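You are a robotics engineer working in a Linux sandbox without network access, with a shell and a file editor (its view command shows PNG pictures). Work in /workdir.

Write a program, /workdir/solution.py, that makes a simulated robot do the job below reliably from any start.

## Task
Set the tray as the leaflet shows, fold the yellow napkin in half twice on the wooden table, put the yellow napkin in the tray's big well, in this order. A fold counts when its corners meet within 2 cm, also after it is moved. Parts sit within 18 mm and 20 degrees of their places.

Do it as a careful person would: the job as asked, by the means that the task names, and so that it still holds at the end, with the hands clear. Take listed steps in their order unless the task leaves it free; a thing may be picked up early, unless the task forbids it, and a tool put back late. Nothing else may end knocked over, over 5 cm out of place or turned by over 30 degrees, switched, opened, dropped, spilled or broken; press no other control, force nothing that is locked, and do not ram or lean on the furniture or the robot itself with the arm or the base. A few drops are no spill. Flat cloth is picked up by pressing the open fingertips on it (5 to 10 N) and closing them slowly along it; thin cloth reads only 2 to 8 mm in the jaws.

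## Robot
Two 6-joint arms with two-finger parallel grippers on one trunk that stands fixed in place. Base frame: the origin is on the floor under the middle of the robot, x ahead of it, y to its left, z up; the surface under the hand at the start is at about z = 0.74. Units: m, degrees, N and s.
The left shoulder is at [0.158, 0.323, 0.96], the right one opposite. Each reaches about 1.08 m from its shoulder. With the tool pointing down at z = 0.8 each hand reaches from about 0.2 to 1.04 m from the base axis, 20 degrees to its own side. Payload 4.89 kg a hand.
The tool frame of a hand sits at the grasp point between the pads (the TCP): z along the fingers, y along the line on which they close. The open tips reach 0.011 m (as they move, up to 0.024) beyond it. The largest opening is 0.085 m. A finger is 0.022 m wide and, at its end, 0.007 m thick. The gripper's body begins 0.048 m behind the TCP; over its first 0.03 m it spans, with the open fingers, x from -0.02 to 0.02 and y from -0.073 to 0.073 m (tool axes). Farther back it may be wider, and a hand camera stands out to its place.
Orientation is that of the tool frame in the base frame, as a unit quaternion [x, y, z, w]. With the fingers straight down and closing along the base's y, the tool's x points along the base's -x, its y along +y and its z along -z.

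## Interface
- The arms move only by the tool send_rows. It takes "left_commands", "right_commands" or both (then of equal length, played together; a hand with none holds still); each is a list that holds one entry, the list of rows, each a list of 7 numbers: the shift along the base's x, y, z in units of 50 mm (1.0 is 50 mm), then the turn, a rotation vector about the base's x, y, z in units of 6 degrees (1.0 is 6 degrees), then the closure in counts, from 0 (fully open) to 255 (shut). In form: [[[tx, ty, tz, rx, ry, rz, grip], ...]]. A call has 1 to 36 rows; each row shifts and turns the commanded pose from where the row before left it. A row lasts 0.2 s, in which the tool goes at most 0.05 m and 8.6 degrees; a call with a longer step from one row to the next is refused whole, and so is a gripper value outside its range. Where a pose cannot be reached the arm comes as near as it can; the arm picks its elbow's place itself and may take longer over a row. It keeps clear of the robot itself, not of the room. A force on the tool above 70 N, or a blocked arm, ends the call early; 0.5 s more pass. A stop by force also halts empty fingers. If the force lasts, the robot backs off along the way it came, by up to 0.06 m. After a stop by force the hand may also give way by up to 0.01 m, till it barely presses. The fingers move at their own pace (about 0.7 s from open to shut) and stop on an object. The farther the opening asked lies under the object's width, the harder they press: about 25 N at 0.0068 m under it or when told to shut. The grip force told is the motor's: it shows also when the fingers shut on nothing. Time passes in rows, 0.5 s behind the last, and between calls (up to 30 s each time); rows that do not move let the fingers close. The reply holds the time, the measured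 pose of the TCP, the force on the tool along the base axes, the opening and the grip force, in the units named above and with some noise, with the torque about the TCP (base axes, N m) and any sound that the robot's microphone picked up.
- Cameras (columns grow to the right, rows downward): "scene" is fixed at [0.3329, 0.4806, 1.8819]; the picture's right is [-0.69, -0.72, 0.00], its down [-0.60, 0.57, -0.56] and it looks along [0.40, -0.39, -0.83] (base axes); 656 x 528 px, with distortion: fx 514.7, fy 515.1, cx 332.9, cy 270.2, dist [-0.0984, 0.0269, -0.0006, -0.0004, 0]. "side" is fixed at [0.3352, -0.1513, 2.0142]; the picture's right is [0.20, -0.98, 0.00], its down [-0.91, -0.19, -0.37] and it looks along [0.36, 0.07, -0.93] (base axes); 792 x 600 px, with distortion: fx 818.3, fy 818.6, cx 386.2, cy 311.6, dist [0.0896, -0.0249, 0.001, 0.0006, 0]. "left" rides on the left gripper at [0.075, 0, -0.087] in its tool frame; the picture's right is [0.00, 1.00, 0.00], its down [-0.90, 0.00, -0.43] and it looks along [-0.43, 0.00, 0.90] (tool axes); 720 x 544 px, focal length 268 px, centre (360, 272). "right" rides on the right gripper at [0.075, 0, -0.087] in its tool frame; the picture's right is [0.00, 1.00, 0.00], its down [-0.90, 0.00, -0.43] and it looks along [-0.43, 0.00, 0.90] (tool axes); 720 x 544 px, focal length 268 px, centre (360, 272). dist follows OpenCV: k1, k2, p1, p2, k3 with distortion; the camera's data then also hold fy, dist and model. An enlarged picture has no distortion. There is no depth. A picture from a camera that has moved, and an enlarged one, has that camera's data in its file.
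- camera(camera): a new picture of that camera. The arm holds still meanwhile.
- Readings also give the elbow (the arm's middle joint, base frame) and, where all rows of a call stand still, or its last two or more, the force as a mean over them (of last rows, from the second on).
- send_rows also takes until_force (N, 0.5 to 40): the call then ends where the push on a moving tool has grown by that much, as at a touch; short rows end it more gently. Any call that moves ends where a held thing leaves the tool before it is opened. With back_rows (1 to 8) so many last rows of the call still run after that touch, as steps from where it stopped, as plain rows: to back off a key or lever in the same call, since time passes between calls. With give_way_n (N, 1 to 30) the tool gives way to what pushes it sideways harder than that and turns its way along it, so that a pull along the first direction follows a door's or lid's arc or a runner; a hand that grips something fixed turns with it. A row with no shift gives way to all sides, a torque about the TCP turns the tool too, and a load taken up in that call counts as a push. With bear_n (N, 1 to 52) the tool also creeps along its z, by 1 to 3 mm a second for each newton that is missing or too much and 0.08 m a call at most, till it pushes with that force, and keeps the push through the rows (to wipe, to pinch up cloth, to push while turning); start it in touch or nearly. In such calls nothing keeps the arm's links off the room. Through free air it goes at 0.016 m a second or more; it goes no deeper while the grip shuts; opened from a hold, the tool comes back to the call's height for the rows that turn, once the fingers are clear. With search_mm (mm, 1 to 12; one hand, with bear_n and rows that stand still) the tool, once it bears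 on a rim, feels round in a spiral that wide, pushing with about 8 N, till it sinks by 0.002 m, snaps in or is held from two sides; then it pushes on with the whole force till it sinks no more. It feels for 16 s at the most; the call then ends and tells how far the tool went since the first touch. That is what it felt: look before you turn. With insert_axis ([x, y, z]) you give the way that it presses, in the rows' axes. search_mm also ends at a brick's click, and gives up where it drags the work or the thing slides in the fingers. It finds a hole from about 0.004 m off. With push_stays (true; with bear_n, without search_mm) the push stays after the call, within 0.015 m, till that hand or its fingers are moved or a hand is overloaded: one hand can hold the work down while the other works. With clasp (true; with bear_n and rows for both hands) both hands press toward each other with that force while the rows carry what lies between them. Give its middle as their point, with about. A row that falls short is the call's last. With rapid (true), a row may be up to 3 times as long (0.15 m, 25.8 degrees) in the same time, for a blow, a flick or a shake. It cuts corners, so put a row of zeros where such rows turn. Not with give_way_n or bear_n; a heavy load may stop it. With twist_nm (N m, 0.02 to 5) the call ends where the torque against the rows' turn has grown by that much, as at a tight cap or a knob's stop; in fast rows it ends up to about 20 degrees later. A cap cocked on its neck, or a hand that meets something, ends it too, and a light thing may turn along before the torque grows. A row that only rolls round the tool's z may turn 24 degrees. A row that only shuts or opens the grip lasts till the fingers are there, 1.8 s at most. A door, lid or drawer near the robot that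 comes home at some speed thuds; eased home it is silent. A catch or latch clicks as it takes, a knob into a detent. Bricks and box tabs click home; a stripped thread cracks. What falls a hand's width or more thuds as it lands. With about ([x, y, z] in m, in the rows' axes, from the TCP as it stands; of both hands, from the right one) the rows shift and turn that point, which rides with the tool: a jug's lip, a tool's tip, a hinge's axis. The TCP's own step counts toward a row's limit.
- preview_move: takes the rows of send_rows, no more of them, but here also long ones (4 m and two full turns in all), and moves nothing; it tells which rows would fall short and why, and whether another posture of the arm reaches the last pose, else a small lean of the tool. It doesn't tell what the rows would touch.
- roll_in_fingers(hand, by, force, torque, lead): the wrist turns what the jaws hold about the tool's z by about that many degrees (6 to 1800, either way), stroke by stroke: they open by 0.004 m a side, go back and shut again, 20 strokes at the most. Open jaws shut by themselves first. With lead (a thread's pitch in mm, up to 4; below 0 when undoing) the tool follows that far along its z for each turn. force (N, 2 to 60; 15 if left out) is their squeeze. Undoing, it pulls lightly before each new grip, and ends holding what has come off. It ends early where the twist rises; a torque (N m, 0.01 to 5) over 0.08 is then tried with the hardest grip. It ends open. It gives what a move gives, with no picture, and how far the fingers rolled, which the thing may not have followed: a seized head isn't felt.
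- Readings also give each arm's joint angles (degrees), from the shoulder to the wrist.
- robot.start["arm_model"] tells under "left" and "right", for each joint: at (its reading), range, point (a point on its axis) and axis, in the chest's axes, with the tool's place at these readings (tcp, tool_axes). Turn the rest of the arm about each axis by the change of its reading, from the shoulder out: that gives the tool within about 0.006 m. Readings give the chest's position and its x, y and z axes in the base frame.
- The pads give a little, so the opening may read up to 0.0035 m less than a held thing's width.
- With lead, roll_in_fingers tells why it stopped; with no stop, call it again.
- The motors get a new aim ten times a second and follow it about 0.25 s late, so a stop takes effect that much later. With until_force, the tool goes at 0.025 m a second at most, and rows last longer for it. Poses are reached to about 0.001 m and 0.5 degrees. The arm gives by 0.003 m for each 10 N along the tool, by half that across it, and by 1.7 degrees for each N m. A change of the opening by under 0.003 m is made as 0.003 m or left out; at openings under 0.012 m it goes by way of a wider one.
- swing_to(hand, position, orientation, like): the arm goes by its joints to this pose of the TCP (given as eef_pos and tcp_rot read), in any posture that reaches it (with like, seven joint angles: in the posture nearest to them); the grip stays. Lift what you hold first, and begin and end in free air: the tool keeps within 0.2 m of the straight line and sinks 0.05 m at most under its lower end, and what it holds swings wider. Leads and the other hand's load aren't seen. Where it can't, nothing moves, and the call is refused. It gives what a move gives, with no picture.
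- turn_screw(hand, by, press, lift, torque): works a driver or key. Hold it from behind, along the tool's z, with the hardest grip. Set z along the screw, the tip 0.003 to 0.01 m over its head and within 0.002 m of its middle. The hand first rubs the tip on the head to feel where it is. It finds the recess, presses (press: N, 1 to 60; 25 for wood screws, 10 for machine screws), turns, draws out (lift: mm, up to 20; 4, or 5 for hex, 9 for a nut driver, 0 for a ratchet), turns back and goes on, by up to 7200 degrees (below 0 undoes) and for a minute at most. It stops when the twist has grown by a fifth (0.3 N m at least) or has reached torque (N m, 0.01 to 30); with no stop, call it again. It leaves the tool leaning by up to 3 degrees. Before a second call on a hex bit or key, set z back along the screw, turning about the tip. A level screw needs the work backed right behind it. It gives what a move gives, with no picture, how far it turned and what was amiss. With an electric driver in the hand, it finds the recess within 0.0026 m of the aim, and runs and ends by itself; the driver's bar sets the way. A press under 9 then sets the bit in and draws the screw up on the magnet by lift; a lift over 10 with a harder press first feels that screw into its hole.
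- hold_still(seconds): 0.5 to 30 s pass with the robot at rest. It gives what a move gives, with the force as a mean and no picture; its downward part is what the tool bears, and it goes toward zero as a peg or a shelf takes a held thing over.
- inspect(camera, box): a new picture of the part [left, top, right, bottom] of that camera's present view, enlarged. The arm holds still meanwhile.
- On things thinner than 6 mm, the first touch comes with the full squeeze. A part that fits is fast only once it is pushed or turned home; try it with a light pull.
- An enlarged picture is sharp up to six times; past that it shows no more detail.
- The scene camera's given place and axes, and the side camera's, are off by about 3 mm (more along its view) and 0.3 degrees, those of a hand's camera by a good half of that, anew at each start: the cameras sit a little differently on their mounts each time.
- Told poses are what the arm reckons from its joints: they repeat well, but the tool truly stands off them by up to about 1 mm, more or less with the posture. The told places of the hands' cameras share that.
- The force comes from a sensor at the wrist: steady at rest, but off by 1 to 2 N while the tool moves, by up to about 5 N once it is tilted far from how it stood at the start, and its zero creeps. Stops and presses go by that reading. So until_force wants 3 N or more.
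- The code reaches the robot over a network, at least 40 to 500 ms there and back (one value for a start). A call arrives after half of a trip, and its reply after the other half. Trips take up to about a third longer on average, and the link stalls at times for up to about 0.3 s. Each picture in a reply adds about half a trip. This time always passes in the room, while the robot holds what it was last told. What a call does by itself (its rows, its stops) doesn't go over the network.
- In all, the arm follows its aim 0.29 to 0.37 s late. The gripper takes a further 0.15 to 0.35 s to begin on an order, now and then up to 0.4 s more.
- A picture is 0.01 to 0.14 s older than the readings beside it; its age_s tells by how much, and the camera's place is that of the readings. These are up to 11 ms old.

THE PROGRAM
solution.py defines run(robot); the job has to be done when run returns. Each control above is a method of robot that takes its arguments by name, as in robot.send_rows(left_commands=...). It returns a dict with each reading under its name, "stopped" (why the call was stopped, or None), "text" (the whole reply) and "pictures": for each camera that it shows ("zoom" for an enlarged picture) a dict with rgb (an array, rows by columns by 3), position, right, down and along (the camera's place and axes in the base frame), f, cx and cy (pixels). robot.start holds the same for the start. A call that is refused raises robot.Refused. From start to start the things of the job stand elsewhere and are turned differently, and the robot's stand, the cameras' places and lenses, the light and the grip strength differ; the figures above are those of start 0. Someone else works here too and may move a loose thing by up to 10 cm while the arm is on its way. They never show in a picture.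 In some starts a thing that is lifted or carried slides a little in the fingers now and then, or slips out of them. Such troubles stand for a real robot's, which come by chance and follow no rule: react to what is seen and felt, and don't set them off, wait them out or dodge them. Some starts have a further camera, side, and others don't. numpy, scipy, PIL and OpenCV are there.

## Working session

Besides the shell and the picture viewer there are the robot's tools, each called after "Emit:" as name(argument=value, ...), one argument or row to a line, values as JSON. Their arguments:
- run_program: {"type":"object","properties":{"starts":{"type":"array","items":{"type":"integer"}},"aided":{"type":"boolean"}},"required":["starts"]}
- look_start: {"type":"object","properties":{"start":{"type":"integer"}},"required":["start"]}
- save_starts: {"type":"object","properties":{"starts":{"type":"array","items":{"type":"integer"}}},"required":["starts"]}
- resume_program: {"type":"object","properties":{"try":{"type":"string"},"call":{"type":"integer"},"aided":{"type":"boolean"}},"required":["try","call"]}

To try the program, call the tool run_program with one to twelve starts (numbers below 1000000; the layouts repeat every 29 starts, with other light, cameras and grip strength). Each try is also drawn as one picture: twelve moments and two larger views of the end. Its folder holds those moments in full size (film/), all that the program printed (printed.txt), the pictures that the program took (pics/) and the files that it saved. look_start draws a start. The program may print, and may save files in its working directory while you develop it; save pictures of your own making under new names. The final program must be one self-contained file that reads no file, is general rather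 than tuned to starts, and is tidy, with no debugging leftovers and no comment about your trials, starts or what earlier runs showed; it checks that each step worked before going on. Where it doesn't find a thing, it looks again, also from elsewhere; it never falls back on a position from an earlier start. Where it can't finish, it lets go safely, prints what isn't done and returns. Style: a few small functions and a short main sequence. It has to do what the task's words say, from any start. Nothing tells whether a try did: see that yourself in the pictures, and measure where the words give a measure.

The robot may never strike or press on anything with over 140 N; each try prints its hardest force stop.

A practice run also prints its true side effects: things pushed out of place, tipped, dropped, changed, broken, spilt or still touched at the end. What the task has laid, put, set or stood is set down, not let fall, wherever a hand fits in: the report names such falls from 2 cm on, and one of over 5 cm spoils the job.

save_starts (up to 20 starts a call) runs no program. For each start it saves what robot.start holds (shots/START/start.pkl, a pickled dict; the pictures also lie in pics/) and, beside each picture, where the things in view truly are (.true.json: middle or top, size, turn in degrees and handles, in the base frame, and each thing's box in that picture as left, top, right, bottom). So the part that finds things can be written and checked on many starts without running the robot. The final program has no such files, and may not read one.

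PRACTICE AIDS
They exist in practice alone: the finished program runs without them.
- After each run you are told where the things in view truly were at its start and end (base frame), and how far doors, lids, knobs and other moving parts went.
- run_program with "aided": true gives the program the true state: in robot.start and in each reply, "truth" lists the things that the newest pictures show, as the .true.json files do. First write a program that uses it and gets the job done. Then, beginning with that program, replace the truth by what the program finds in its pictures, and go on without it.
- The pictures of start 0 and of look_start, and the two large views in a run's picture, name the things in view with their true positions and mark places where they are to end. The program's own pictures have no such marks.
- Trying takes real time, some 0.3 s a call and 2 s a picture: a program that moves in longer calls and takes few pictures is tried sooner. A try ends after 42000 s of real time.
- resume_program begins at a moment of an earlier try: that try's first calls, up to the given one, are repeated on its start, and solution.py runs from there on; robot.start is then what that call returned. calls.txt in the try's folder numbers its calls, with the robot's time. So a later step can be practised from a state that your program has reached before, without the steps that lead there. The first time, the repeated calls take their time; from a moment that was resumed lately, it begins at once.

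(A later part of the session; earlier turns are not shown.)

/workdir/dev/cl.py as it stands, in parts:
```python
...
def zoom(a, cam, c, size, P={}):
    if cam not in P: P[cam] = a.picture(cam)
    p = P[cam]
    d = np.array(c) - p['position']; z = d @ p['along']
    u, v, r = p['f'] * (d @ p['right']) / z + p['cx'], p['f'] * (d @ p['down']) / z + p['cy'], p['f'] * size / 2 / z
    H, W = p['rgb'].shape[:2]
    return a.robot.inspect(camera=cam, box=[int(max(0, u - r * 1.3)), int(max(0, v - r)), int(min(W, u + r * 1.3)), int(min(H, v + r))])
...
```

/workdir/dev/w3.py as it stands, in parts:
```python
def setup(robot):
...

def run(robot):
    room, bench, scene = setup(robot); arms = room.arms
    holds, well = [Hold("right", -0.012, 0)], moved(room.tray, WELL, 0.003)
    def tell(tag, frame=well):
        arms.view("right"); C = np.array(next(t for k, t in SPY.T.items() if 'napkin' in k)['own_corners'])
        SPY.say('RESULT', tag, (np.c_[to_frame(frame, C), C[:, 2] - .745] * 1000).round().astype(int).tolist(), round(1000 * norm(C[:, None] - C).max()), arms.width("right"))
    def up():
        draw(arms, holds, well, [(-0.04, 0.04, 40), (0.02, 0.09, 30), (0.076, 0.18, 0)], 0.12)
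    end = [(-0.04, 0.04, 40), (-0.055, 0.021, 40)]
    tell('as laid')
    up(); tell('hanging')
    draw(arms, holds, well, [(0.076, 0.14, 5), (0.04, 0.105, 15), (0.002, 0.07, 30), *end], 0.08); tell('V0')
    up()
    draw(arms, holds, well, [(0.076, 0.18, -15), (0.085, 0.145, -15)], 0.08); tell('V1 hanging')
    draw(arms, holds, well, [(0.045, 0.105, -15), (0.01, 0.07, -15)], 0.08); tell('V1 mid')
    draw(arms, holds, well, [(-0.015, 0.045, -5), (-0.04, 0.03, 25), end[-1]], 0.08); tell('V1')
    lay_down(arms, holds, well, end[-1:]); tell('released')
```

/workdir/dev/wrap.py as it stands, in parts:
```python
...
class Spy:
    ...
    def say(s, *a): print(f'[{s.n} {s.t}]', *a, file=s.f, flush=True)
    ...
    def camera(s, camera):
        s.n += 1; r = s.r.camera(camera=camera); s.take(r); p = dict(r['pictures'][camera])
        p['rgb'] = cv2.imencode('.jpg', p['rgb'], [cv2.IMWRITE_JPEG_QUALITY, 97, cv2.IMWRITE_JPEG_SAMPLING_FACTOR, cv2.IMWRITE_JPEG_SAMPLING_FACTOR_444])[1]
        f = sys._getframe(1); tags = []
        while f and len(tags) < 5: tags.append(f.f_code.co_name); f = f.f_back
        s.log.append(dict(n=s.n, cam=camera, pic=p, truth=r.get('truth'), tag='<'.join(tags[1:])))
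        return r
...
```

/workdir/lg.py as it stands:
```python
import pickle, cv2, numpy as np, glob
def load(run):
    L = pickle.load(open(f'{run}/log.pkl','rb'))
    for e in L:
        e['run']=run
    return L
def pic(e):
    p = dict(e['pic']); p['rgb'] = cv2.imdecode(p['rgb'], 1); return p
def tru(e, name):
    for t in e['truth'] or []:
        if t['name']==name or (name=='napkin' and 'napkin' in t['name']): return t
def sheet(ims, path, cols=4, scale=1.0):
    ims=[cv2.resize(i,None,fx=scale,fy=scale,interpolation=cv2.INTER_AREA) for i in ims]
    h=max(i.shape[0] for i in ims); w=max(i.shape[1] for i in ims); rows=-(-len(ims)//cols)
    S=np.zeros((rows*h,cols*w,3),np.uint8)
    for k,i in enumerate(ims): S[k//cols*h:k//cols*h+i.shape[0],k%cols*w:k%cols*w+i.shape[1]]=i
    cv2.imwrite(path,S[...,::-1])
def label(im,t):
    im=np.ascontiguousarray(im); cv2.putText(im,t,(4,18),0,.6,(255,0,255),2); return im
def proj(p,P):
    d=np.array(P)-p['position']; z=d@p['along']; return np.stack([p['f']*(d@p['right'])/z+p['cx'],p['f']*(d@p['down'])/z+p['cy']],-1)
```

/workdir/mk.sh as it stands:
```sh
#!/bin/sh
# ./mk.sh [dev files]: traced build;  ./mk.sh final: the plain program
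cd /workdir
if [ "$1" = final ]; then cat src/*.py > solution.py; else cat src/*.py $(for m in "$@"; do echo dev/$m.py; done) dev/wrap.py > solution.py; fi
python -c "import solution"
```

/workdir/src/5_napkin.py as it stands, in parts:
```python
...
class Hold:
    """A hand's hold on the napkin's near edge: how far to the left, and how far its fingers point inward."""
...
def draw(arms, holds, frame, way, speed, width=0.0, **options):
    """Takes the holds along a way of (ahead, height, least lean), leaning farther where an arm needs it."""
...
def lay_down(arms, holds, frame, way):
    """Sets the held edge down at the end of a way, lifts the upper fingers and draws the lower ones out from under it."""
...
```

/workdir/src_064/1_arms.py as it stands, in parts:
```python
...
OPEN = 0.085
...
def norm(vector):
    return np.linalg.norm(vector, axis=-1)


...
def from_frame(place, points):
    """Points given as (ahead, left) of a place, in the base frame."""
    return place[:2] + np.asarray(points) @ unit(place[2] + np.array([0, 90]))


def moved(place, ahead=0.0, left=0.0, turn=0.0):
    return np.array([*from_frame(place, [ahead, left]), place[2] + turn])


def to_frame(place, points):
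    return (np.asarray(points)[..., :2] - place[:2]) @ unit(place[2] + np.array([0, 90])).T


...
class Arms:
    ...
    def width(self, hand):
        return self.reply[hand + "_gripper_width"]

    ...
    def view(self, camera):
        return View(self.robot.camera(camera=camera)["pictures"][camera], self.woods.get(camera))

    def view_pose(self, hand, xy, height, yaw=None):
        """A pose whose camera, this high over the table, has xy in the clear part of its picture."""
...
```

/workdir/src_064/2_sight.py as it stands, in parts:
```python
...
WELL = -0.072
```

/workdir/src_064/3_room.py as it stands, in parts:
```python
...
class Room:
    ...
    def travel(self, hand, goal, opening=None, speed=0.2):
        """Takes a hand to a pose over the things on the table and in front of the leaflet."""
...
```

Emit:
run_program(
  starts=[1078,1065,1054,1040,1041],
)

```text
start 1078: the program ran to its end; ended at 647 s after 348 calls; force stops 0; side effects: none; picture: runs/065_start1078/film.png
truly, at the start (base frame, m): small saucer middle [0.874, 0.205, 0.745], turned -111.0 degrees; small pudding glass middle [0.651, 0.191, 0.774], turned -84.0 degrees; crumb pot middle [0.789, 0.183, 0.757], turned -177.0 degrees; spoon rest middle [0.766, 0.277, 0.746], turned 109.0 degrees; crumb pot lid middle [0.732, 0.364, 0.753], turned 156.0 degrees; red sundae spoon middle [0.894, 0.352, 0.746], turned -5.0 degrees; yellow napkin middle [0.789, -0.007, 0.756], its own corners [[0.818, 0.016, 0.741], [0.867, -0.052, 0.751], [0.776, -0.154, 0.741], [0.714, 0.084, 0.742]], 33% lying open; wooden table top [0.897, 0.005, 0.74], turned -90.0 degrees; tray's big well top [0.753, -0.32, 0.745], turned -90.0 degrees; serving tray middle [0.825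, -0.32, 0.749], turned -90.0 degrees
truly, at the end (base frame, m): small saucer middle [0.955, -0.27, 0.749], turned 158.0 degrees; small pudding glass middle [0.956, -0.269, 0.783], turned -115.0 degrees; crumb pot middle [0.956, -0.37, 0.762], turned 152.0 degrees; spoon rest middle [0.892, -0.313, 0.751], turned 90.0 degrees; crumb pot lid middle [0.956, -0.369, 0.787], turned 97.0 degrees; red sundae spoon middle [0.891, -0.331, 0.76], turned -91.0 degrees; yellow napkin middle [0.75, -0.323, 0.748], its own corners [[0.679, -0.399, 0.748], [0.669, -0.394, 0.747], [0.668, -0.394, 0.746], [0.683, -0.397, 0.749]], 25% lying open; wooden table top [0.897, 0.005, 0.74], turned -90.0 degrees; tray's big well top [0.753, -0.32, 0.745], turned -90.0 degrees; serving tray middle [0.825, -0.32, 0.749], turned -90.0 degrees; tray leaflet middle [1.038, 0.038, 0.873], turned -91.0 degrees
Trying again: stopped in row 4 (left hand): the held thing left the tool; the commanded pose is now the measured one
The tray is set and the folded napkin lies in its big well.

start 1065: the program ran to its end; ended at 603 s after 309 calls; force stops 0; side effects: none; picture: runs/065_start1065/film.png
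truly, at the start (base frame, m): small saucer middle [0.823, 0.161, 0.745], turned -107.0 degrees; small pudding glass middle [0.787, 0.307, 0.774], turned -54.0 degrees; crumb pot middle [0.699, 0.465, 0.757], turned -83.0 degrees; spoon rest middle [0.641, 0.132, 0.746], turned 95.0 degrees; crumb pot lid middle [0.969, 0.435, 0.753], turned -166.0 degrees; red sundae spoon middle [0.976, 0.351, 0.746], turned 171.0 degrees; yellow napkin middle [0.752, 0.014, 0.755], its own corners [[0.785, 0.038, 0.74], [0.832, -0.007, 0.772], [0.744, -0.066, 0.741], [0.673, 0.117, 0.741]], 31% lying open; wooden table top [0.898, 0.005, 0.74], turned -90.0 degrees; tray's big well top [0.753, -0.32, 0.745], turned -90.0 degrees; serving tray middle [0.825, -0.32, 0.749], turned -90.0 degrees
truly, at the end (base frame, m): small saucer middle [0.959, -0.272, 0.749], turned -122.0 degrees; small pudding glass middle [0.959, -0.273, 0.783], turned -106.0 degrees; crumb pot middle [0.956, -0.372, 0.762], turned -113.0 degrees; spoon rest middle [0.893, -0.321, 0.751], turned 90.0 degrees; crumb pot lid middle [0.955, -0.373, 0.787], turned 133.0 degrees; red sundae spoon middle [0.894, -0.343, 0.76], turned -90.0 degrees; yellow napkin middle [0.753, -0.325, 0.748], its own corners [[0.675, -0.394, 0.746], [0.676, -0.394, 0.745], [0.68, -0.403, 0.747], [0.677, -0.402, 0.746]], 26% lying open; wooden table top [0.898, 0.005, 0.74], turned -90.0 degrees; tray's big well top [0.753, -0.32, 0.745], turned -90.0 degrees; serving tray middle [0.825, -0.32, 0.749], turned -90.0 degrees; tray leaflet middle [1.064, 0.05, 0.873], turned -89.0 degrees
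The tray is set and the folded napkin lies in its big well.

start 1054: the program ran to its end; ended at 727 s after 332 calls; force stops 0; side effects: none; picture: runs/065_start1054/film.png
truly, at the start (base frame, m): small saucer middle [0.959, 0.057, 0.745], turned 146.0 degrees; small pudding glass middle [0.876, 0.355, 0.774], turned 4.0 degrees; crumb pot middle [0.704, 0.233, 0.757], turned 163.0 degrees; spoon rest middle [0.776, 0.151, 0.746], turned 42.0 degrees; crumb pot lid middle [0.765, 0.314, 0.753], turned 2.0 degrees; red sundae spoon middle [0.947, 0.271, 0.746], turned 0.0 degrees; yellow napkin middle [0.811, -0.113, 0.756], its own corners [[0.835, -0.087, 0.741], [0.876, -0.157, 0.742], [0.804, -0.232, 0.742], [0.748, -0.006, 0.741]], 31% lying open; wooden table top [0.947, -0.095, 0.74], turned -90.0 degrees; tray's big well top [0.803, -0.42, 0.745], turned -90.0 degrees; serving tray middle [0.875, -0.42, 0.749], turned -90.0 degrees
truly, at the end (base frame, m): small saucer middle [1.004, -0.369, 0.749], turned 106.0 degrees; small pudding glass middle [1.005, -0.369, 0.783], turned 3.0 degrees; crumb pot middle [1.002, -0.467, 0.762], turned 133.0 degrees; spoon rest middle [0.939, -0.419, 0.751], turned 90.0 degrees; crumb pot lid middle [1.001, -0.466, 0.787], turned -45.0 degrees; red sundae spoon middle [0.938, -0.436, 0.76], turned -90.0 degrees; yellow napkin middle [0.798, -0.423, 0.748], its own corners [[0.721, -0.495, 0.746], [0.719, -0.488, 0.746], [0.726, -0.5, 0.751], [0.723, -0.499, 0.747]], 26% lying open; wooden table top [0.947, -0.095, 0.74], turned -90.0 degrees; tray's big well top [0.803, -0.42, 0.745], turned -90.0 degrees; serving tray middle [0.875, -0.42, 0.749], turned -90.0 degrees; tray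 leaflet middle [1.139, -0.025, 0.873], turned -90.0 degrees
Trying again: stopped in row 5 (right hand): the held thing left the tool; the commanded pose is now the measured one
The tray is set and the folded napkin lies in its big well.

start 1040: the program ran to its end; ended at 664 s after 305 calls; force stops 0; side effects: none; picture: runs/065_start1040/film.png
truly, at the start (base frame, m): small saucer middle [0.955, 0.272, 0.745], turned 126.0 degrees; small pudding glass middle [0.864, 0.309, 0.774], turned -91.0 degrees; crumb pot middle [0.669, 0.133, 0.757], turned -116.0 degrees; spoon rest middle [0.788, 0.202, 0.746], turned -92.0 degrees; crumb pot lid middle [0.681, 0.333, 0.753], turned 111.0 degrees; red sundae spoon middle [0.891, 0.139, 0.746], turned 71.0 degrees; yellow napkin middle [0.802, -0.129, 0.756], its own corners [[0.843, -0.084, 0.74], [0.875, -0.172, 0.741], [0.829, -0.235, 0.742], [0.722, -0.039, 0.741]], 31% lying open; wooden table top [0.898, -0.095, 0.74], turned -90.0 degrees; tray's big well top [0.753, -0.42, 0.745], turned -90.0 degrees; serving tray middle [0.825, -0.42, 0.749], turned -90.0 degrees
truly, at the end (base frame, m): small saucer middle [0.954, -0.375, 0.749], turned 81.0 degrees; small pudding glass middle [0.955, -0.375, 0.783], turned -136.0 degrees; crumb pot middle [0.953, -0.467, 0.762], turned -136.0 degrees; spoon rest middle [0.892, -0.418, 0.751], turned -90.0 degrees; crumb pot lid middle [0.952, -0.467, 0.787], turned 65.0 degrees; red sundae spoon middle [0.891, -0.441, 0.76], turned -90.0 degrees; yellow napkin middle [0.751, -0.421, 0.748], its own corners [[0.678, -0.494, 0.748], [0.675, -0.498, 0.747], [0.674, -0.498, 0.746], [0.683, -0.497, 0.75]], 26% lying open; wooden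 table top [0.898, -0.095, 0.74], turned -90.0 degrees; tray's big well top [0.753, -0.42, 0.745], turned -90.0 degrees; serving tray middle [0.825, -0.42, 0.749], turned -90.0 degrees; tray leaflet middle [1.074, -0.035, 0.873], turned -96.0 degrees
The tray is set and the folded napkin lies in its big well.

start 1041: the program ran to its end; ended at 693 s after 329 calls; force stops 0; side effects: none; picture: runs/065_start1041/film.png
truly, at the start (base frame, m): small saucer middle [0.712, 0.384, 0.745], turned -14.0 degrees; small pudding glass middle [0.757, 0.284, 0.774], turned 157.0 degrees; crumb pot middle [0.834, 0.188, 0.757], turned -45.0 degrees; spoon rest middle [0.944, 0.185, 0.746], turned 3.0 degrees; crumb pot lid middle [0.932, 0.288, 0.753], turned 49.0 degrees; red sundae spoon middle [0.899, 0.455, 0.746], turned 100.0 degrees; yellow napkin middle [0.741, -0.006, 0.755], its own corners [[0.778, 0.028, 0.741], [0.82, -0.047, 0.753], [0.751, -0.118, 0.741], [0.629, 0.084, 0.742]], 37% lying open; wooden table top [0.897, 0.005, 0.74], turned -90.0 degrees; tray's big well top [0.753, -0.32, 0.745], turned -90.0 degrees; serving tray middle [0.825, -0.32, 0.749], turned -90.0 degrees
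truly, at the end (base frame, m): small saucer middle [0.951, -0.271, 0.749], turned -59.0 degrees; small pudding glass middle [0.951, -0.271, 0.783], turned 128.0 degrees; crumb pot middle [0.954, -0.369, 0.762], turned -62.0 degrees; spoon rest middle [0.892, -0.321, 0.751], turned 90.0 degrees; crumb pot lid middle [0.954, -0.37, 0.787], turned 4.0 degrees; red sundae spoon middle [0.889, -0.339, 0.76], turned -90.0 degrees; yellow napkin middle [0.751, -0.324, 0.751], its own corners [[0.674, -0.396, 0.746], [0.674, -0.391, 0.747], [0.674, -0.39, 0.746], [0.681, -0.39, 0.751]], 24% lying open; wooden table top [0.897, 0.005, 0.74], turned -90.0 degrees; tray's big well top [0.753, -0.32, 0.745], turned -90.0 degrees; serving tray middle [0.825, -0.32, 0.749], turned -90.0 degrees; tray leaflet middle [1.089, 0.075, 0.873], turned -90.0 degrees
The tray is set and the folded napkin lies in its big well.
```

```bash
cd /workdir && cp solution.py final_065.py && rm -rf src_065 && cp -r src src_065 && python top.py 'runs/065_*' && for d in runs/065_*; do echo $d; ls $d/pics | tail -5 | tr '\n' ' '; echo; done
```

```text
runs/065_start1040
343_right.png 349_right.json 349_right.png 351_right.json 351_right.png 
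runs/065_start1041
368_right.png 374_right.json 374_right.png 376_right.json 376_right.png 
runs/065_start1054
371_right.png 377_right.json 377_right.png 379_right.json 379_right.png 
runs/065_start1065
345_right.png 351_right.json 351_right.png 353_right.json 353_right.png 
runs/065_start1078
387_right.png 393_right.json 393_right.png 395_right.json 395_right.png 
```

```bash
cd /workdir && sed -i 's/i,c=top(fs\[-3\],0.745); A.append(label(i,d\[-4:\]+. table.))/im=cv2.imread(fs[-3])[110:400,190:480,::-1]; A.append(label(cv2.resize(im,(340,340)),d[-4:]+" held"))/' top.py && python top.py 'runs/065_*' && for d in runs/065_*; do echo $d; tail -16 $d/calls.txt | cut -c1-40 | tr '\n' '|'; echo; done
```

```text
runs/065_start1040
290 626.4 s send_rows|291 630.5 s send_rows|292 633.9 s send_rows|293 636.6 s send_rows|294 640.0 s send_rows|295 644.7 s send_rows|296 649.2 s send_rows|297 649.5 s camera|298 650.8 s send_rows|299 652.4 s send_rows|300 654.2 s send_rows|301 656.5 s send_rows|302 661.0 s send_rows|303 661.3 s camera|304 663.6 s send_rows|305 663.9 s camera|
runs/065_start1041
314 657.2 s send_rows|315 661.2 s send_rows|316 664.5 s send_rows|317 667.1 s send_rows|318 670.4 s send_rows|319 674.5 s send_rows|320 678.7 s send_rows|321 678.9 s camera|322 680.1 s send_rows|323 681.6 s send_rows|324 683.3 s send_rows|325 685.7 s send_rows|326 690.2 s send_rows|327 690.4 s camera|328 692.5 s send_rows|329 692.7 s camera|
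runs/065_start1054
317 688.8 s send_rows|318 693.0 s send_rows|319 696.4 s send_rows|320 699.1 s send_rows|321 702.5 s send_rows|322 707.4 s send_rows|323 711.7 s send_rows|324 712.0 s camera|325 713.4 s send_rows|326 714.9 s send_rows|327 716.6 s send_rows|328 719.2 s send_rows|329 723.9 s send_rows|330 724.2 s camera|331 726.6 s send_rows|332 726.9 s camera|
runs/065_start1065
294 569.7 s send_rows|295 573.8 s send_rows|296 576.9 s send_rows|297 579.4 s send_rows|298 582.5 s send_rows|299 586.5 s send_rows|300 590.6 s send_rows|301 590.7 s camera|302 591.7 s send_rows|303 593.0 s send_rows|304 594.5 s send_rows|305 596.9 s send_rows|306 601.0 s send_rows|307 601.0 s camera|308 603.1 s send_rows|309 603.1 s camera|
runs/065_start1078
333 614.4 s send_rows|334 618.3 s send_rows|335 621.3 s send_rows|336 623.8 s send_rows|337 626.9 s send_rows|338 630.7 s send_rows|339 634.8 s send_rows|340 634.9 s camera|341 635.9 s send_rows|342 637.1 s send_rows|343 638.6 s send_rows|344 640.7 s send_rows|345 644.7 s send_rows|346 644.8 s camera|347 646.8 s send_rows|348 646.8 s camera|
```

View /workdir/pics/a.png

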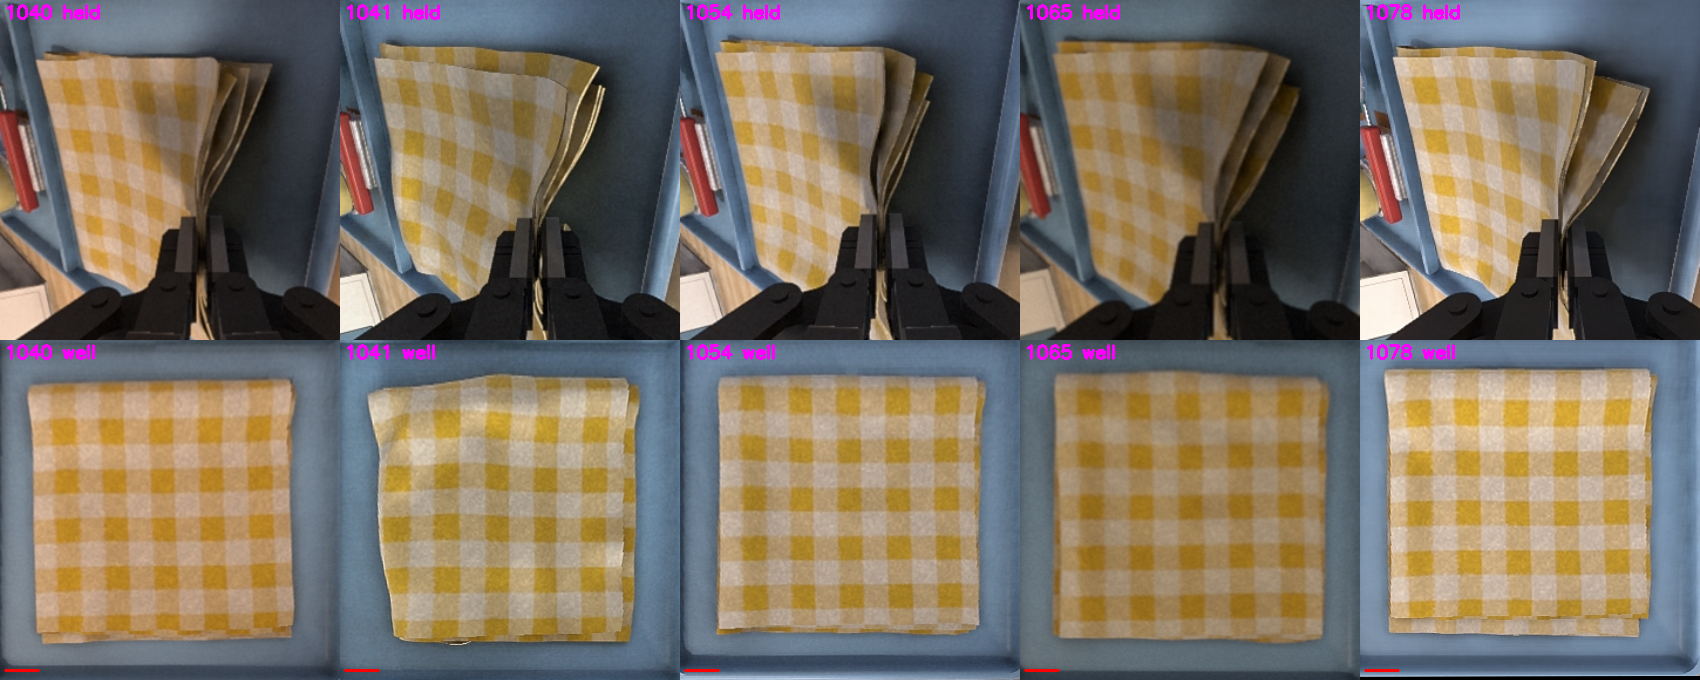

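```bash
cd /workdir && python - <<'E'
import glob,cv2,numpy as np
fs=sorted(glob.glob('runs/065_start1041/pics/*.png')); print(fs[-6:])
a=cv2.imread(fs[-3])[130:480,200:500]; b=cv2.imread(fs[-2]); c=cv2.imread(fs[-1]); d=cv2.imread(fs[-4])
a=cv2.resize(a,None,fx=2,fy=2,interpolation=cv2.INTER_CUBIC)
b=cv2.resize(b[60:293,240:473],(700,700),interpolation=cv2.INTER_CUBIC)
cv2.imwrite('pics/a.png',np.hstack([a,b]))
E
ls runs/065_start1041/film
```

```text
['runs/065_start1041/pics/351_right.png', 'runs/065_start1041/pics/353_right.png', 'runs/065_start1041/pics/357_right.png', 'runs/065_start1041/pics/368_right.png', 'runs/065_start1041/pics/374_right.png', 'runs/065_start1041/pics/376_right.png']
00_0s.png
01_29s.png
02_55s.png
03_93s.png
04_122s.png
05_163s.png
06_205s.png
07_257s.png
08_324s.png
09_454s.png
10_560s.png
11_693s.png
```

View /workdir/pics/a.png

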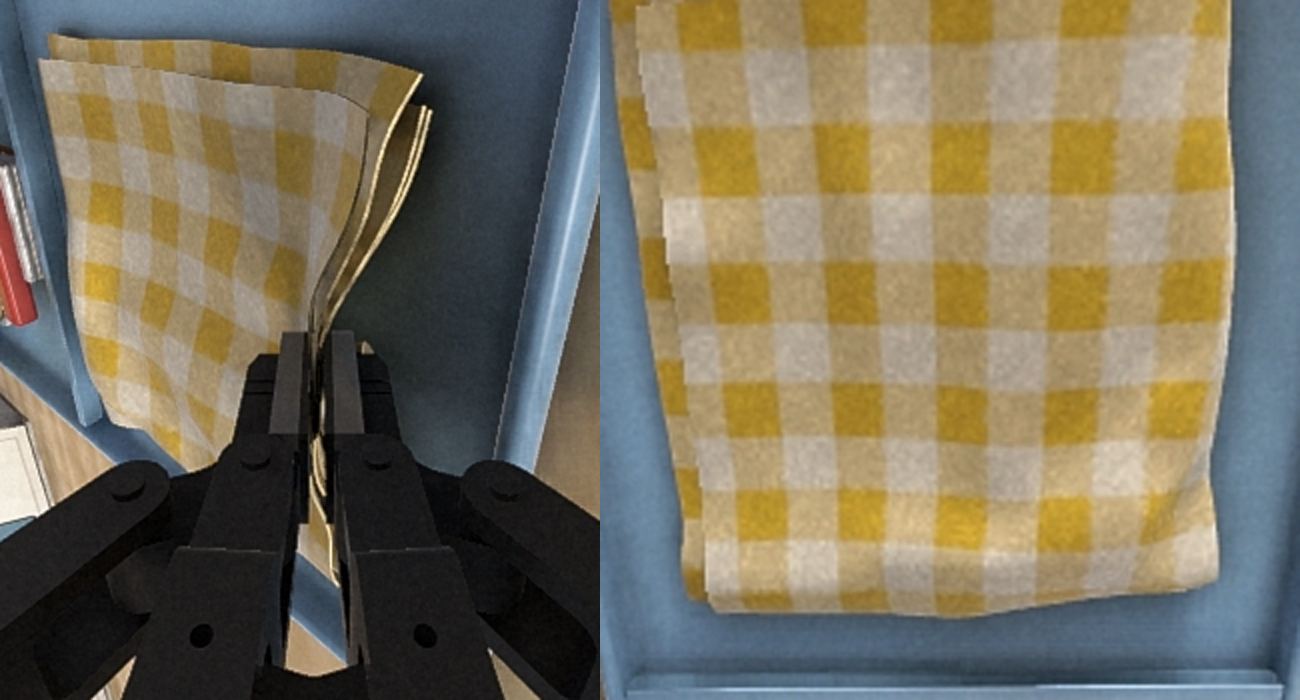

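```bash
cd /workdir && python - <<'E'
import glob,cv2,numpy as np
fs=sorted(glob.glob('runs/065_start1041/pics/*.png'))
b=cv2.imread(fs[-2]); c=cv2.imread(fs[-1])
b=cv2.resize(b[0:300,210:510],(750,750),interpolation=cv2.INTER_CUBIC)
c=cv2.resize(c[20:270,230:480],(750,750),interpolation=cv2.INTER_CUBIC)
cv2.imwrite('pics/a.png',np.hstack([b,c]))
E
```

```text
(no output)
```

View /workdir/pics/a.png

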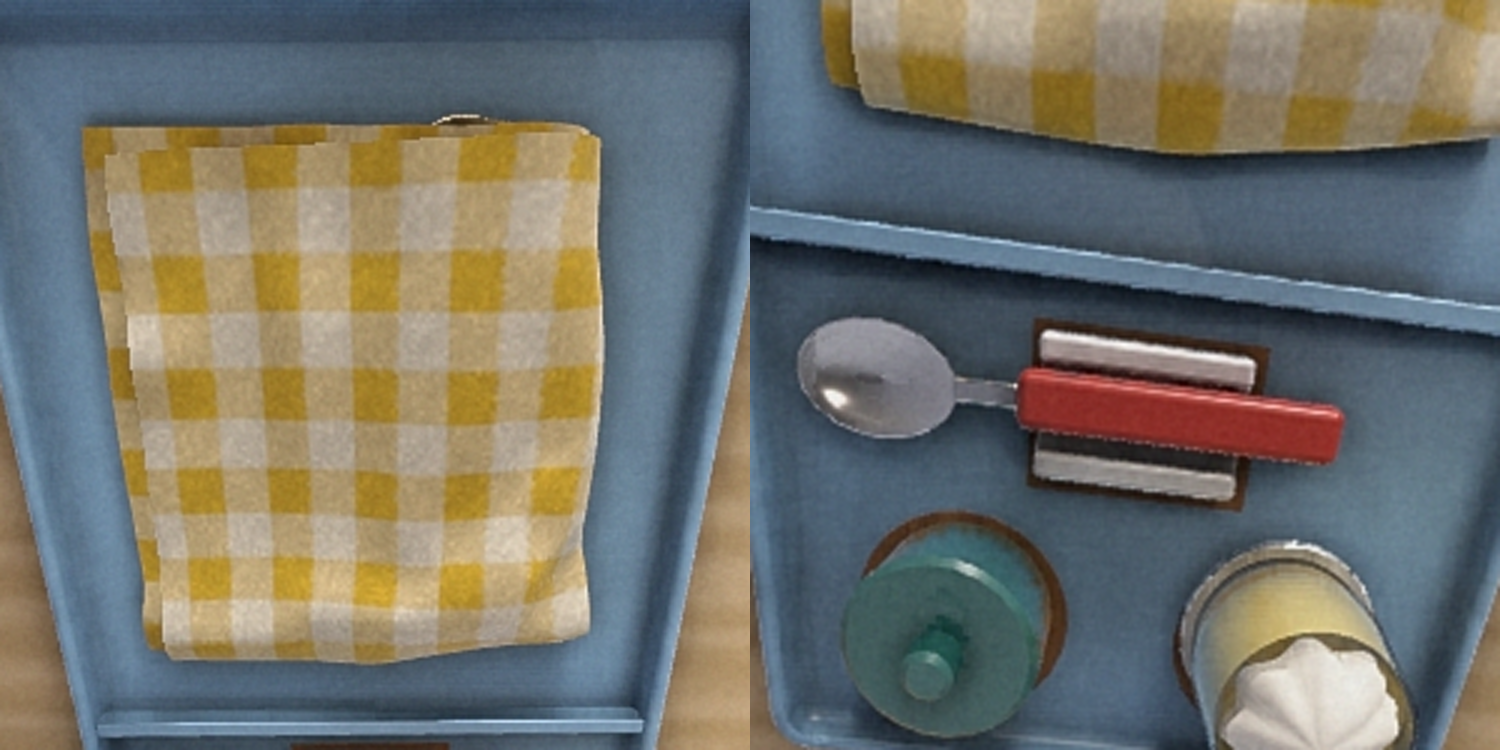

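```bash
cd /workdir && python - <<'E'
s=open('dev/w3.py').read()
head=s[:s.index('def run(robot):')]
open('dev/w4.py','w').write(head+'''def run(robot):
    room, bench, scene = setup(robot); arms = room.arms
    holds, well = [Hold("right", -0.012, 0)], moved(room.tray, WELL, 0.003)
    def tell(tag, frame=well):
        p = robot.camera(camera="left")["pictures"]["left"]
        d = np.array([*from_frame(well, [-0.05, 0.03]), 0.76]) - p['position']; z = d @ p['along']
        u, v = p['f'] * (d @ p['right']) / z + p['cx'], p['f'] * (d @ p['down']) / z + p['cy']
        robot.inspect(camera="left", box=[int(max(0, u - 90)), int(max(0, v - 80)), int(min(719, u + 90)), int(v + 80)])
        arms.view("right"); C = np.array(next(t for k, t in SPY.T.items() if 'napkin' in k)['own_corners'])
        SPY.say('RESULT', tag, (np.c_[to_frame(frame, C), C[:, 2] - .745] * 1000).round().astype(int).tolist(), round(1000 * norm(C[:, None] - C).max()), arms.width("right"), next(t for k, t in SPY.T.items() if 'napkin' in k)['top_z'])
    way = [(0.076, 0.18, 0), (0.076, 0.14, 5), (0.04, 0.105, 15), (0.002, 0.07, 30), (-0.04, 0.04, 40), (-0.055, 0.021, 40)]
    room.travel("left", arms.view_pose("left", from_frame(well, [-0.13, 0.25]), 0.26, well[2]), OPEN)
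    tell('as laid')
    draw(arms, holds, well, way[:1:-1], 0.08); tell('pump up')
    draw(arms, holds, well, way[3:], 0.08); tell('pumped')
    draw(arms, holds, well, [way[-2], (0.02, 0.09, 30), way[0]], 0.12); tell('hanging')
    draw(arms, holds, well, way[1:], 0.08); tell('relaid')
    lay_down(arms, holds, well, way[-1:]); tell('released')
''')
E
./mk.sh w4
```

```text
(no output)
```

Emit:
resume_program(
  try="065_start1041",
  call=320,
  aided=true,
)

```text
start 1041: the program ran to its end; ended at 709 s after 28 calls; force stops 0; side effects: none; picture: runs/066_start1041/film.png
truly, at the start (base frame, m): small saucer middle [0.712, 0.384, 0.745], turned -14.0 degrees; small pudding glass middle [0.757, 0.284, 0.774], turned 157.0 degrees; crumb pot middle [0.834, 0.188, 0.757], turned -45.0 degrees; spoon rest middle [0.944, 0.185, 0.746], turned 3.0 degrees; crumb pot lid middle [0.932, 0.288, 0.753], turned 49.0 degrees; red sundae spoon middle [0.899, 0.455, 0.746], turned 100.0 degrees; yellow napkin middle [0.741, -0.006, 0.755], its own corners [[0.778, 0.028, 0.741], [0.82, -0.047, 0.753], [0.751, -0.118, 0.741], [0.629, 0.084, 0.742]], 37% lying open; wooden table top [0.897, 0.005, 0.74], turned -90.0 degrees; tray's big well top [0.753, -0.32, 0.745], turned -90.0 degrees; serving tray middle [0.825, -0.32, 0.749], turned -90.0 degrees
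truly, at the end (base frame, m): small saucer middle [0.951, -0.271, 0.749], turned -59.0 degrees; small pudding glass middle [0.951, -0.271, 0.783], turned 128.0 degrees; crumb pot middle [0.954, -0.369, 0.762], turned -62.0 degrees; spoon rest middle [0.892, -0.321, 0.751], turned 90.0 degrees; crumb pot lid middle [0.954, -0.37, 0.787], turned 4.0 degrees; red sundae spoon middle [0.889, -0.339, 0.76], turned -90.0 degrees; yellow napkin middle [0.756, -0.321, 0.751], its own corners [[0.679, -0.395, 0.746], [0.679, -0.39, 0.746], [0.677, -0.388, 0.746], [0.685, -0.389, 0.751]], 24% lying open; wooden table top [0.897, 0.005, 0.74], turned -90.0 degrees; tray's big well top [0.753, -0.32, 0.745], turned -90.0 degrees; serving tray middle [0.825, -0.32, 0.749], turned -90.0 degrees; tray leaflet middle [1.089, 0.075, 0.873], turned -90.0 degrees
```

```bash
cd /workdir && ./mk.sh final; d=$(ls -d runs/* | tail -1); cat $d/trace.txt | cut -c1-200; ls $d/pics | grep png | tr '\n' ' '
```

```text
[5 683.1] RESULT as laid [[-79, -78, 13], [-79, -73, 10], [-79, -72, 8], [-71, -72, 16]] 11 0.0027 0.774
[9 687.3] RESULT pump up [[28, -80, 112], [29, -75, 110], [16, -70, 108], [36, -73, 108]] 20 0.0027 0.861
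[13 691.2] RESULT pumped [[-75, -77, 12], [-75, -71, 9], [-76, -70, 7], [-68, -71, 16]] 12 0.0027 0.775
[17 695.2] RESULT hanging [[61, -77, 188], [53, -71, 184], [53, -70, 183], [70, -72, 183]] 17 0.0032 0.936
[21 700.5] RESULT relaid [[-74, -78, 12], [-74, -72, 9], [-75, -70, 7], [-67, -72, 17]] 13 0.0027 0.774
[28 708.4] RESULT released [[-74, -78, 1], [-74, -73, 1], [-76, -71, 1], [-68, -72, 6]] 10 0.02 0.772
[28 708.4] real 367
369_scene.png 371_left.png 372_zoom.png 373_right.png 375_left.png 376_zoom.png 377_right.png 379_left.png 380_zoom.png 381_right.png 383_left.png 384_zoom.png 385_right.png 387_left.png 388_zoom.png 389_right.png 394_left.png 395_zoom.png 396_right.png 
```

```bash
cd /workdir && python - <<'E'
import glob,cv2,numpy as np
from lg import *
fs=sorted(glob.glob('runs/066_start1041/pics/*zoom.png'))
sheet([label(cv2.resize(cv2.imread(f)[...,::-1],(540,480),interpolation=cv2.INTER_AREA),t) for f,t in zip(fs,['as laid','pump up','pumped','hanging','relaid','released'])],'pics/a.png',3,1)
E
```

```text
(no output)
```

View /workdir/pics/a.png

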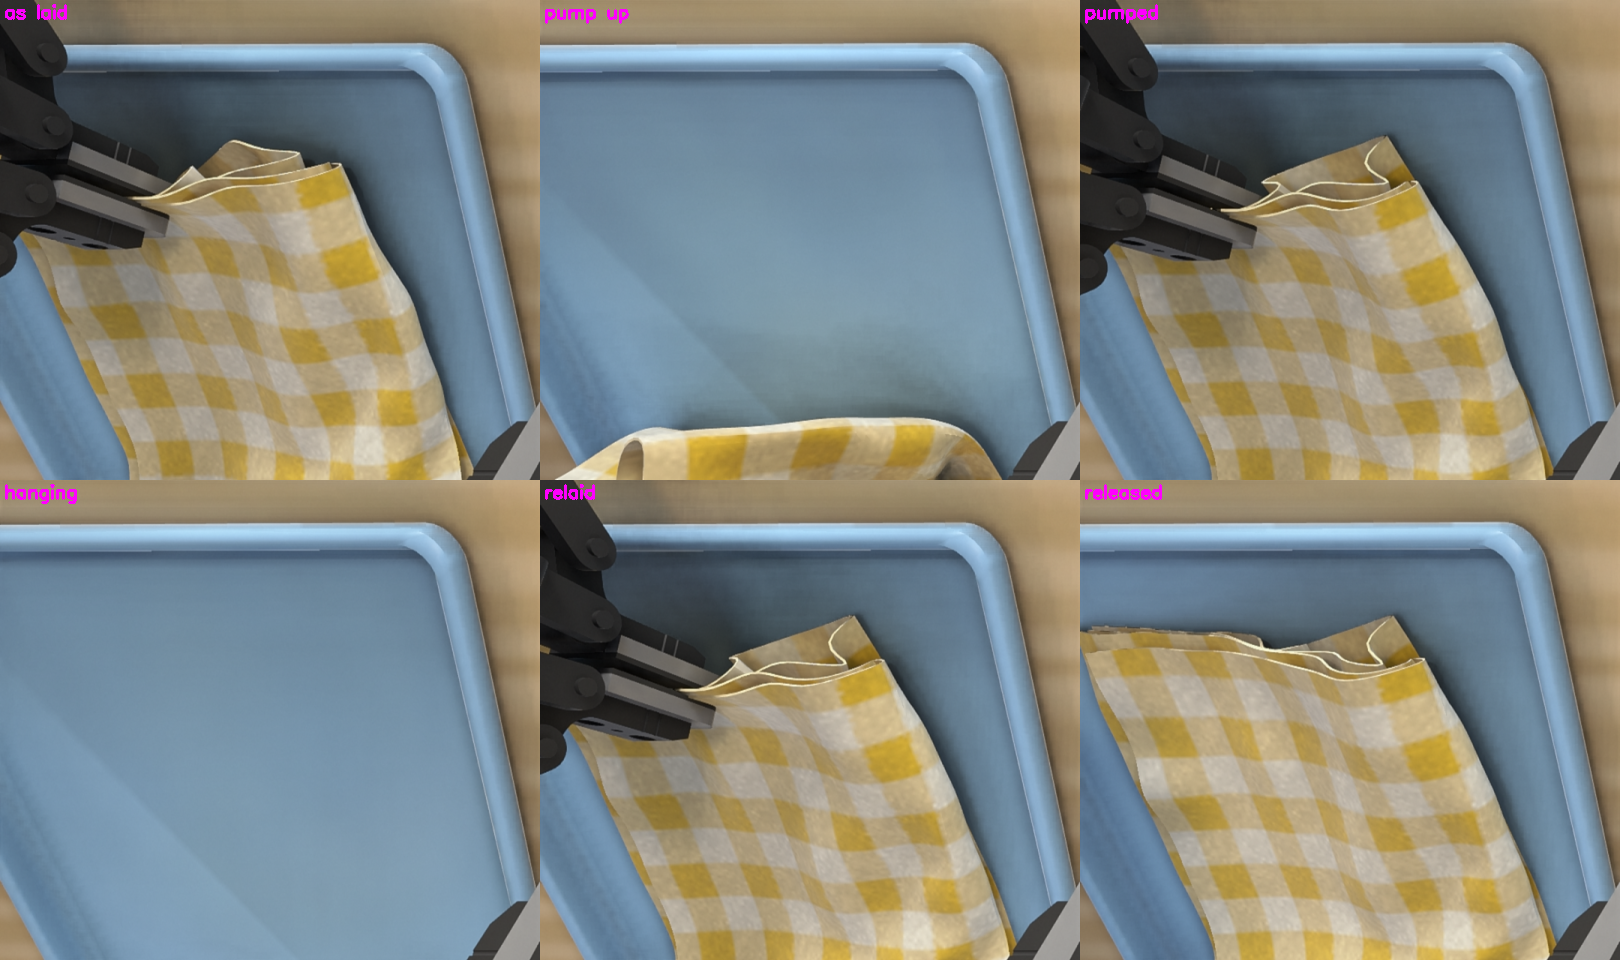

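```bash
cd /workdir && cmp solution.py final_065.py && echo same
```

```text
same
```

Emit:
run_program(
  starts=[1015,1018,1021,1032,1034],
)

```text
start 1015: the program ran to its end; ended at 637 s after 305 calls; force stops 0; side effects: none; picture: runs/067_start1015/film.png
truly, at the start (base frame, m): small saucer middle [0.862, 0.045, 0.745], turned 106.0 degrees; small pudding glass middle [0.929, 0.396, 0.774], turned 19.0 degrees; crumb pot middle [0.743, 0.264, 0.757], turned -49.0 degrees; spoon rest middle [0.832, 0.219, 0.746], turned -71.0 degrees; crumb pot lid middle [0.679, 0.119, 0.753], turned -175.0 degrees; red sundae spoon middle [0.897, 0.249, 0.746], turned -88.0 degrees; yellow napkin middle [0.794, -0.132, 0.757], its own corners [[0.835, -0.115, 0.741], [0.862, -0.163, 0.75], [0.75, -0.274, 0.741], [0.737, -0.022, 0.742]], 34% lying open; wooden table top [0.898, -0.095, 0.74], turned -90.0 degrees; tray's big well top [0.753, -0.42, 0.745], turned -90.0 degrees
truly, at the end (base frame, m): small saucer middle [0.956, -0.369, 0.749], turned 75.0 degrees; small pudding glass middle [0.956, -0.368, 0.783], turned -42.0 degrees; crumb pot middle [0.955, -0.467, 0.762], turned -79.0 degrees; spoon rest middle [0.888, -0.419, 0.751], turned -90.0 degrees; crumb pot lid middle [0.953, -0.466, 0.787], turned 140.0 degrees; red sundae spoon middle [0.886, -0.438, 0.76], turned -90.0 degrees; yellow napkin middle [0.748, -0.425, 0.751], its own corners [[0.671, -0.491, 0.751], [0.667, -0.49, 0.751], [0.667, -0.492, 0.746], [0.675, -0.486, 0.754]], 24% lying open; wooden table top [0.898, -0.095, 0.74], turned -90.0 degrees; tray's big well top [0.753, -0.42, 0.745], turned -90.0 degrees; serving tray middle [0.825, -0.42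, 0.749], turned -90.0 degrees; tray leaflet middle [1.037, 0.015, 0.873], turned -89.0 degrees
The tray is set and the folded napkin lies in its big well.

start 1018: the program ran to its end; ended at 631 s after 279 calls; force stops 0; side effects: none; picture: runs/067_start1018/film.png
truly, at the start (base frame, m): small saucer middle [0.73, -0.432, 0.745], turned 133.0 degrees; small pudding glass middle [0.66, -0.305, 0.774], turned -24.0 degrees; crumb pot middle [0.832, -0.166, 0.757], turned 35.0 degrees; spoon rest middle [0.767, -0.337, 0.746], turned 125.0 degrees; crumb pot lid middle [0.992, -0.219, 0.753], turned -2.0 degrees; red sundae spoon middle [0.909, -0.345, 0.746], turned 11.0 degrees; yellow napkin middle [0.563, -0.476, 0.755], its own corners [[0.618, -0.477, 0.741], [0.591, -0.556, 0.752], [0.496, -0.557, 0.741], [0.567, -0.34, 0.741]], 36% lying open; wooden table top [0.674, -0.595, 0.74], turned -135.0 degrees; tray's big well top [0.342, -0.723, 0.745], turned -135.0 degrees; serving tray middle [0.393, -0.774, 0.749], turned -135.0 degrees; tray leaflet middle [0.842, -0.678, 0.873], turned -135.0 degrees
truly, at the end (base frame, m): small saucer middle [0.52, -0.825, 0.749], turned 89.0 degrees; small pudding glass middle [0.519, -0.824, 0.783], turned -87.0 degrees; crumb pot middle [0.448, -0.899, 0.762], turned -56.0 degrees; spoon rest middle [0.44, -0.819, 0.751], turned 45.0 degrees; crumb pot lid middle [0.449, -0.898, 0.787], turned -56.0 degrees; red sundae spoon middle [0.425, -0.829, 0.76], turned -135.0 degrees; yellow napkin middle [0.349, -0.734, 0.749], its own corners [[0.248, -0.741, 0.747], [0.243, -0.721, 0.746], [0.249, -0.754, 0.746], [0.249, -0.752, 0.746]], 26% lying open; wooden table top [0.674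, -0.595, 0.74], turned -135.0 degrees; tray's big well top [0.342, -0.723, 0.745], turned -135.0 degrees; serving tray middle [0.393, -0.774, 0.749], turned -135.0 degrees; tray leaflet middle [0.842, -0.678, 0.873], turned -135.0 degrees
Trying again: stopped in row 5 (right hand): the held thing left the tool; the commanded pose is now the measured one
Trying again: the arm fell short
The tray is set and the folded napkin lies in its big well.

start 1021: the program ran to its end; ended at 663 s after 323 calls; force stops 0; side effects: none; picture: runs/067_start1021/film.png
truly, at the start (base frame, m): small saucer middle [0.924, 0.141, 0.745], turned -120.0 degrees; small pudding glass middle [0.734, 0.465, 0.774], turned 126.0 degrees; crumb pot middle [0.808, 0.187, 0.757], turned -132.0 degrees; spoon rest middle [0.697, 0.236, 0.746], turned -160.0 degrees; crumb pot lid middle [0.877, 0.315, 0.753], turned 57.0 degrees; red sundae spoon middle [0.891, 0.39, 0.746], turned 173.0 degrees; yellow napkin middle [0.755, -0.022, 0.755], its own corners [[0.803, 0.015, 0.741], [0.829, -0.047, 0.758], [0.757, -0.164, 0.741], [0.655, 0.074, 0.741]], 35% lying open; wooden table top [0.897, 0.005, 0.74], turned -90.0 degrees; tray's big well top [0.753, -0.32, 0.745], turned -90.0 degrees; serving tray middle [0.825, -0.32, 0.749], turned -90.0 degrees
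truly, at the end (base frame, m): small saucer middle [0.957, -0.273, 0.749], turned -165.0 degrees; small pudding glass middle [0.958, -0.274, 0.783], turned 76.0 degrees; crumb pot middle [0.952, -0.37, 0.762], turned -167.0 degrees; spoon rest middle [0.893, -0.321, 0.751], turned 90.0 degrees; crumb pot lid middle [0.955, -0.37, 0.79], turned 11.0 degrees; red sundae spoon middle [0.895, -0.342, 0.76], turned -90.0 degrees; yellow napkin middle [0.752, -0.32, 0.748], its own corners [[0.671, -0.389, 0.746], [0.677, -0.395, 0.746], [0.678, -0.395, 0.754], [0.68, -0.395, 0.753]], 26% lying open; wooden table top [0.897, 0.005, 0.74], turned -90.0 degrees; tray's big well top [0.753, -0.32, 0.745], turned -90.0 degrees; serving tray middle [0.825, -0.32, 0.749], turned -90.0 degrees; tray leaflet middle [1.091, 0.038, 0.873], turned -89.0 degrees
The tray is set and the folded napkin lies in its big well.

start 1032: the program ran to its end; ended at 591 s after 279 calls; force stops 0; side effects: none; picture: runs/067_start1032/film.png
truly, at the start (base frame, m): small saucer middle [0.853, 0.058, 0.745], turned 145.0 degrees; small pudding glass middle [0.73, 0.196, 0.774], turned -103.0 degrees; crumb pot middle [0.649, 0.221, 0.757], turned -90.0 degrees; spoon rest middle [0.881, 0.138, 0.746], turned 4.0 degrees; crumb pot lid middle [0.75, 0.34, 0.753], turned 113.0 degrees; red sundae spoon middle [0.876, 0.291, 0.746], turned 126.0 degrees; yellow napkin middle [0.843, -0.049, 0.757], its own corners [[0.886, -0.023, 0.741], [0.887, -0.109, 0.741], [0.832, -0.15, 0.742], [0.797, 0.073, 0.741]], 31% lying open; wooden table top [0.898, -0.095, 0.74], turned -90.0 degrees; tray's big well top [0.753, -0.42, 0.745], turned -90.0 degrees; serving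 tray middle [0.825, -0.42, 0.749], turned -90.0 degrees
truly, at the end (base frame, m): small saucer middle [0.956, -0.371, 0.749], turned 84.0 degrees; small pudding glass middle [0.956, -0.371, 0.783], turned -152.0 degrees; crumb pot middle [0.954, -0.471, 0.762], turned -166.0 degrees; spoon rest middle [0.89, -0.429, 0.751], turned 90.0 degrees; crumb pot lid middle [0.953, -0.471, 0.787], turned 43.0 degrees; red sundae spoon middle [0.89, -0.442, 0.76], turned -90.0 degrees; yellow napkin middle [0.748, -0.42, 0.748], its own corners [[0.676, -0.495, 0.749], [0.669, -0.495, 0.747], [0.668, -0.495, 0.746], [0.678, -0.491, 0.75]], 25% lying open; wooden table top [0.898, -0.095, 0.74], turned -90.0 degrees; tray's big well top [0.753, -0.42, 0.745], turned -90.0 degrees; serving tray middle [0.825, -0.42, 0.749], turned -90.0 degrees; tray leaflet middle [1.089, -0.025, 0.873], turned -90.0 degrees
The tray is set and the folded napkin lies in its big well.

start 1034: the program ran to its end; ended at 493 s after 240 calls; force stops 0; side effects: none; picture: runs/067_start1034/film.png
truly, at the start (base frame, m): small saucer middle [0.833, -0.423, 0.745], turned -78.0 degrees; small pudding glass middle [0.745, -0.223, 0.774], turned -69.0 degrees; crumb pot middle [0.878, -0.179, 0.757], turned -51.0 degrees; spoon rest middle [0.709, -0.409, 0.746], turned -170.0 degrees; crumb pot lid middle [0.997, -0.235, 0.753], turned -55.0 degrees; red sundae spoon middle [0.974, -0.36, 0.746], turned -25.0 degrees; yellow napkin middle [0.619, -0.518, 0.756], its own corners [[0.656, -0.516, 0.741], [0.645, -0.603, 0.741], [0.557, -0.549, 0.741], [0.635, -0.385, 0.743]], 32% lying open; wooden table top [0.674, -0.595, 0.74], turned -135.0 degrees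; tray's big well top [0.342, -0.723, 0.745], turned -135.0 degrees; serving tray middle [0.393, -0.774, 0.749], turned -135.0 degrees
truly, at the end (base frame, m): small saucer middle [0.519, -0.831, 0.749], turned -123.0 degrees; small pudding glass middle [0.52, -0.83, 0.783], turned -128.0 degrees; crumb pot middle [0.448, -0.9, 0.762], turned -141.0 degrees; spoon rest middle [0.439, -0.821, 0.751], turned -135.0 degrees; crumb pot lid middle [0.447, -0.899, 0.787], turned -115.0 degrees; red sundae spoon middle [0.426, -0.833, 0.76], turned -135.0 degrees; yellow napkin middle [0.355, -0.733, 0.748], its own corners [[0.239, -0.715, 0.746], [0.243, -0.718, 0.746], [0.262, -0.757, 0.747], [0.258, -0.761, 0.746]], 29% lying open; wooden table top [0.674, -0.595, 0.74], turned -135.0 degrees; tray's big well top [0.342, -0.723, 0.745], turned -135.0 degrees; serving tray middle [0.393, -0.774, 0.749], turned -135.0 degrees; tray leaflet middle [0.837, -0.663, 0.873], turned -136.0 degrees
Trying again: the arm fell short
The tray is set and the folded napkin lies in its big well.
```

```bash
cd /workdir && python top.py 'runs/067_*'
```

```text
(no output)
```

View /workdir/pics/a.png

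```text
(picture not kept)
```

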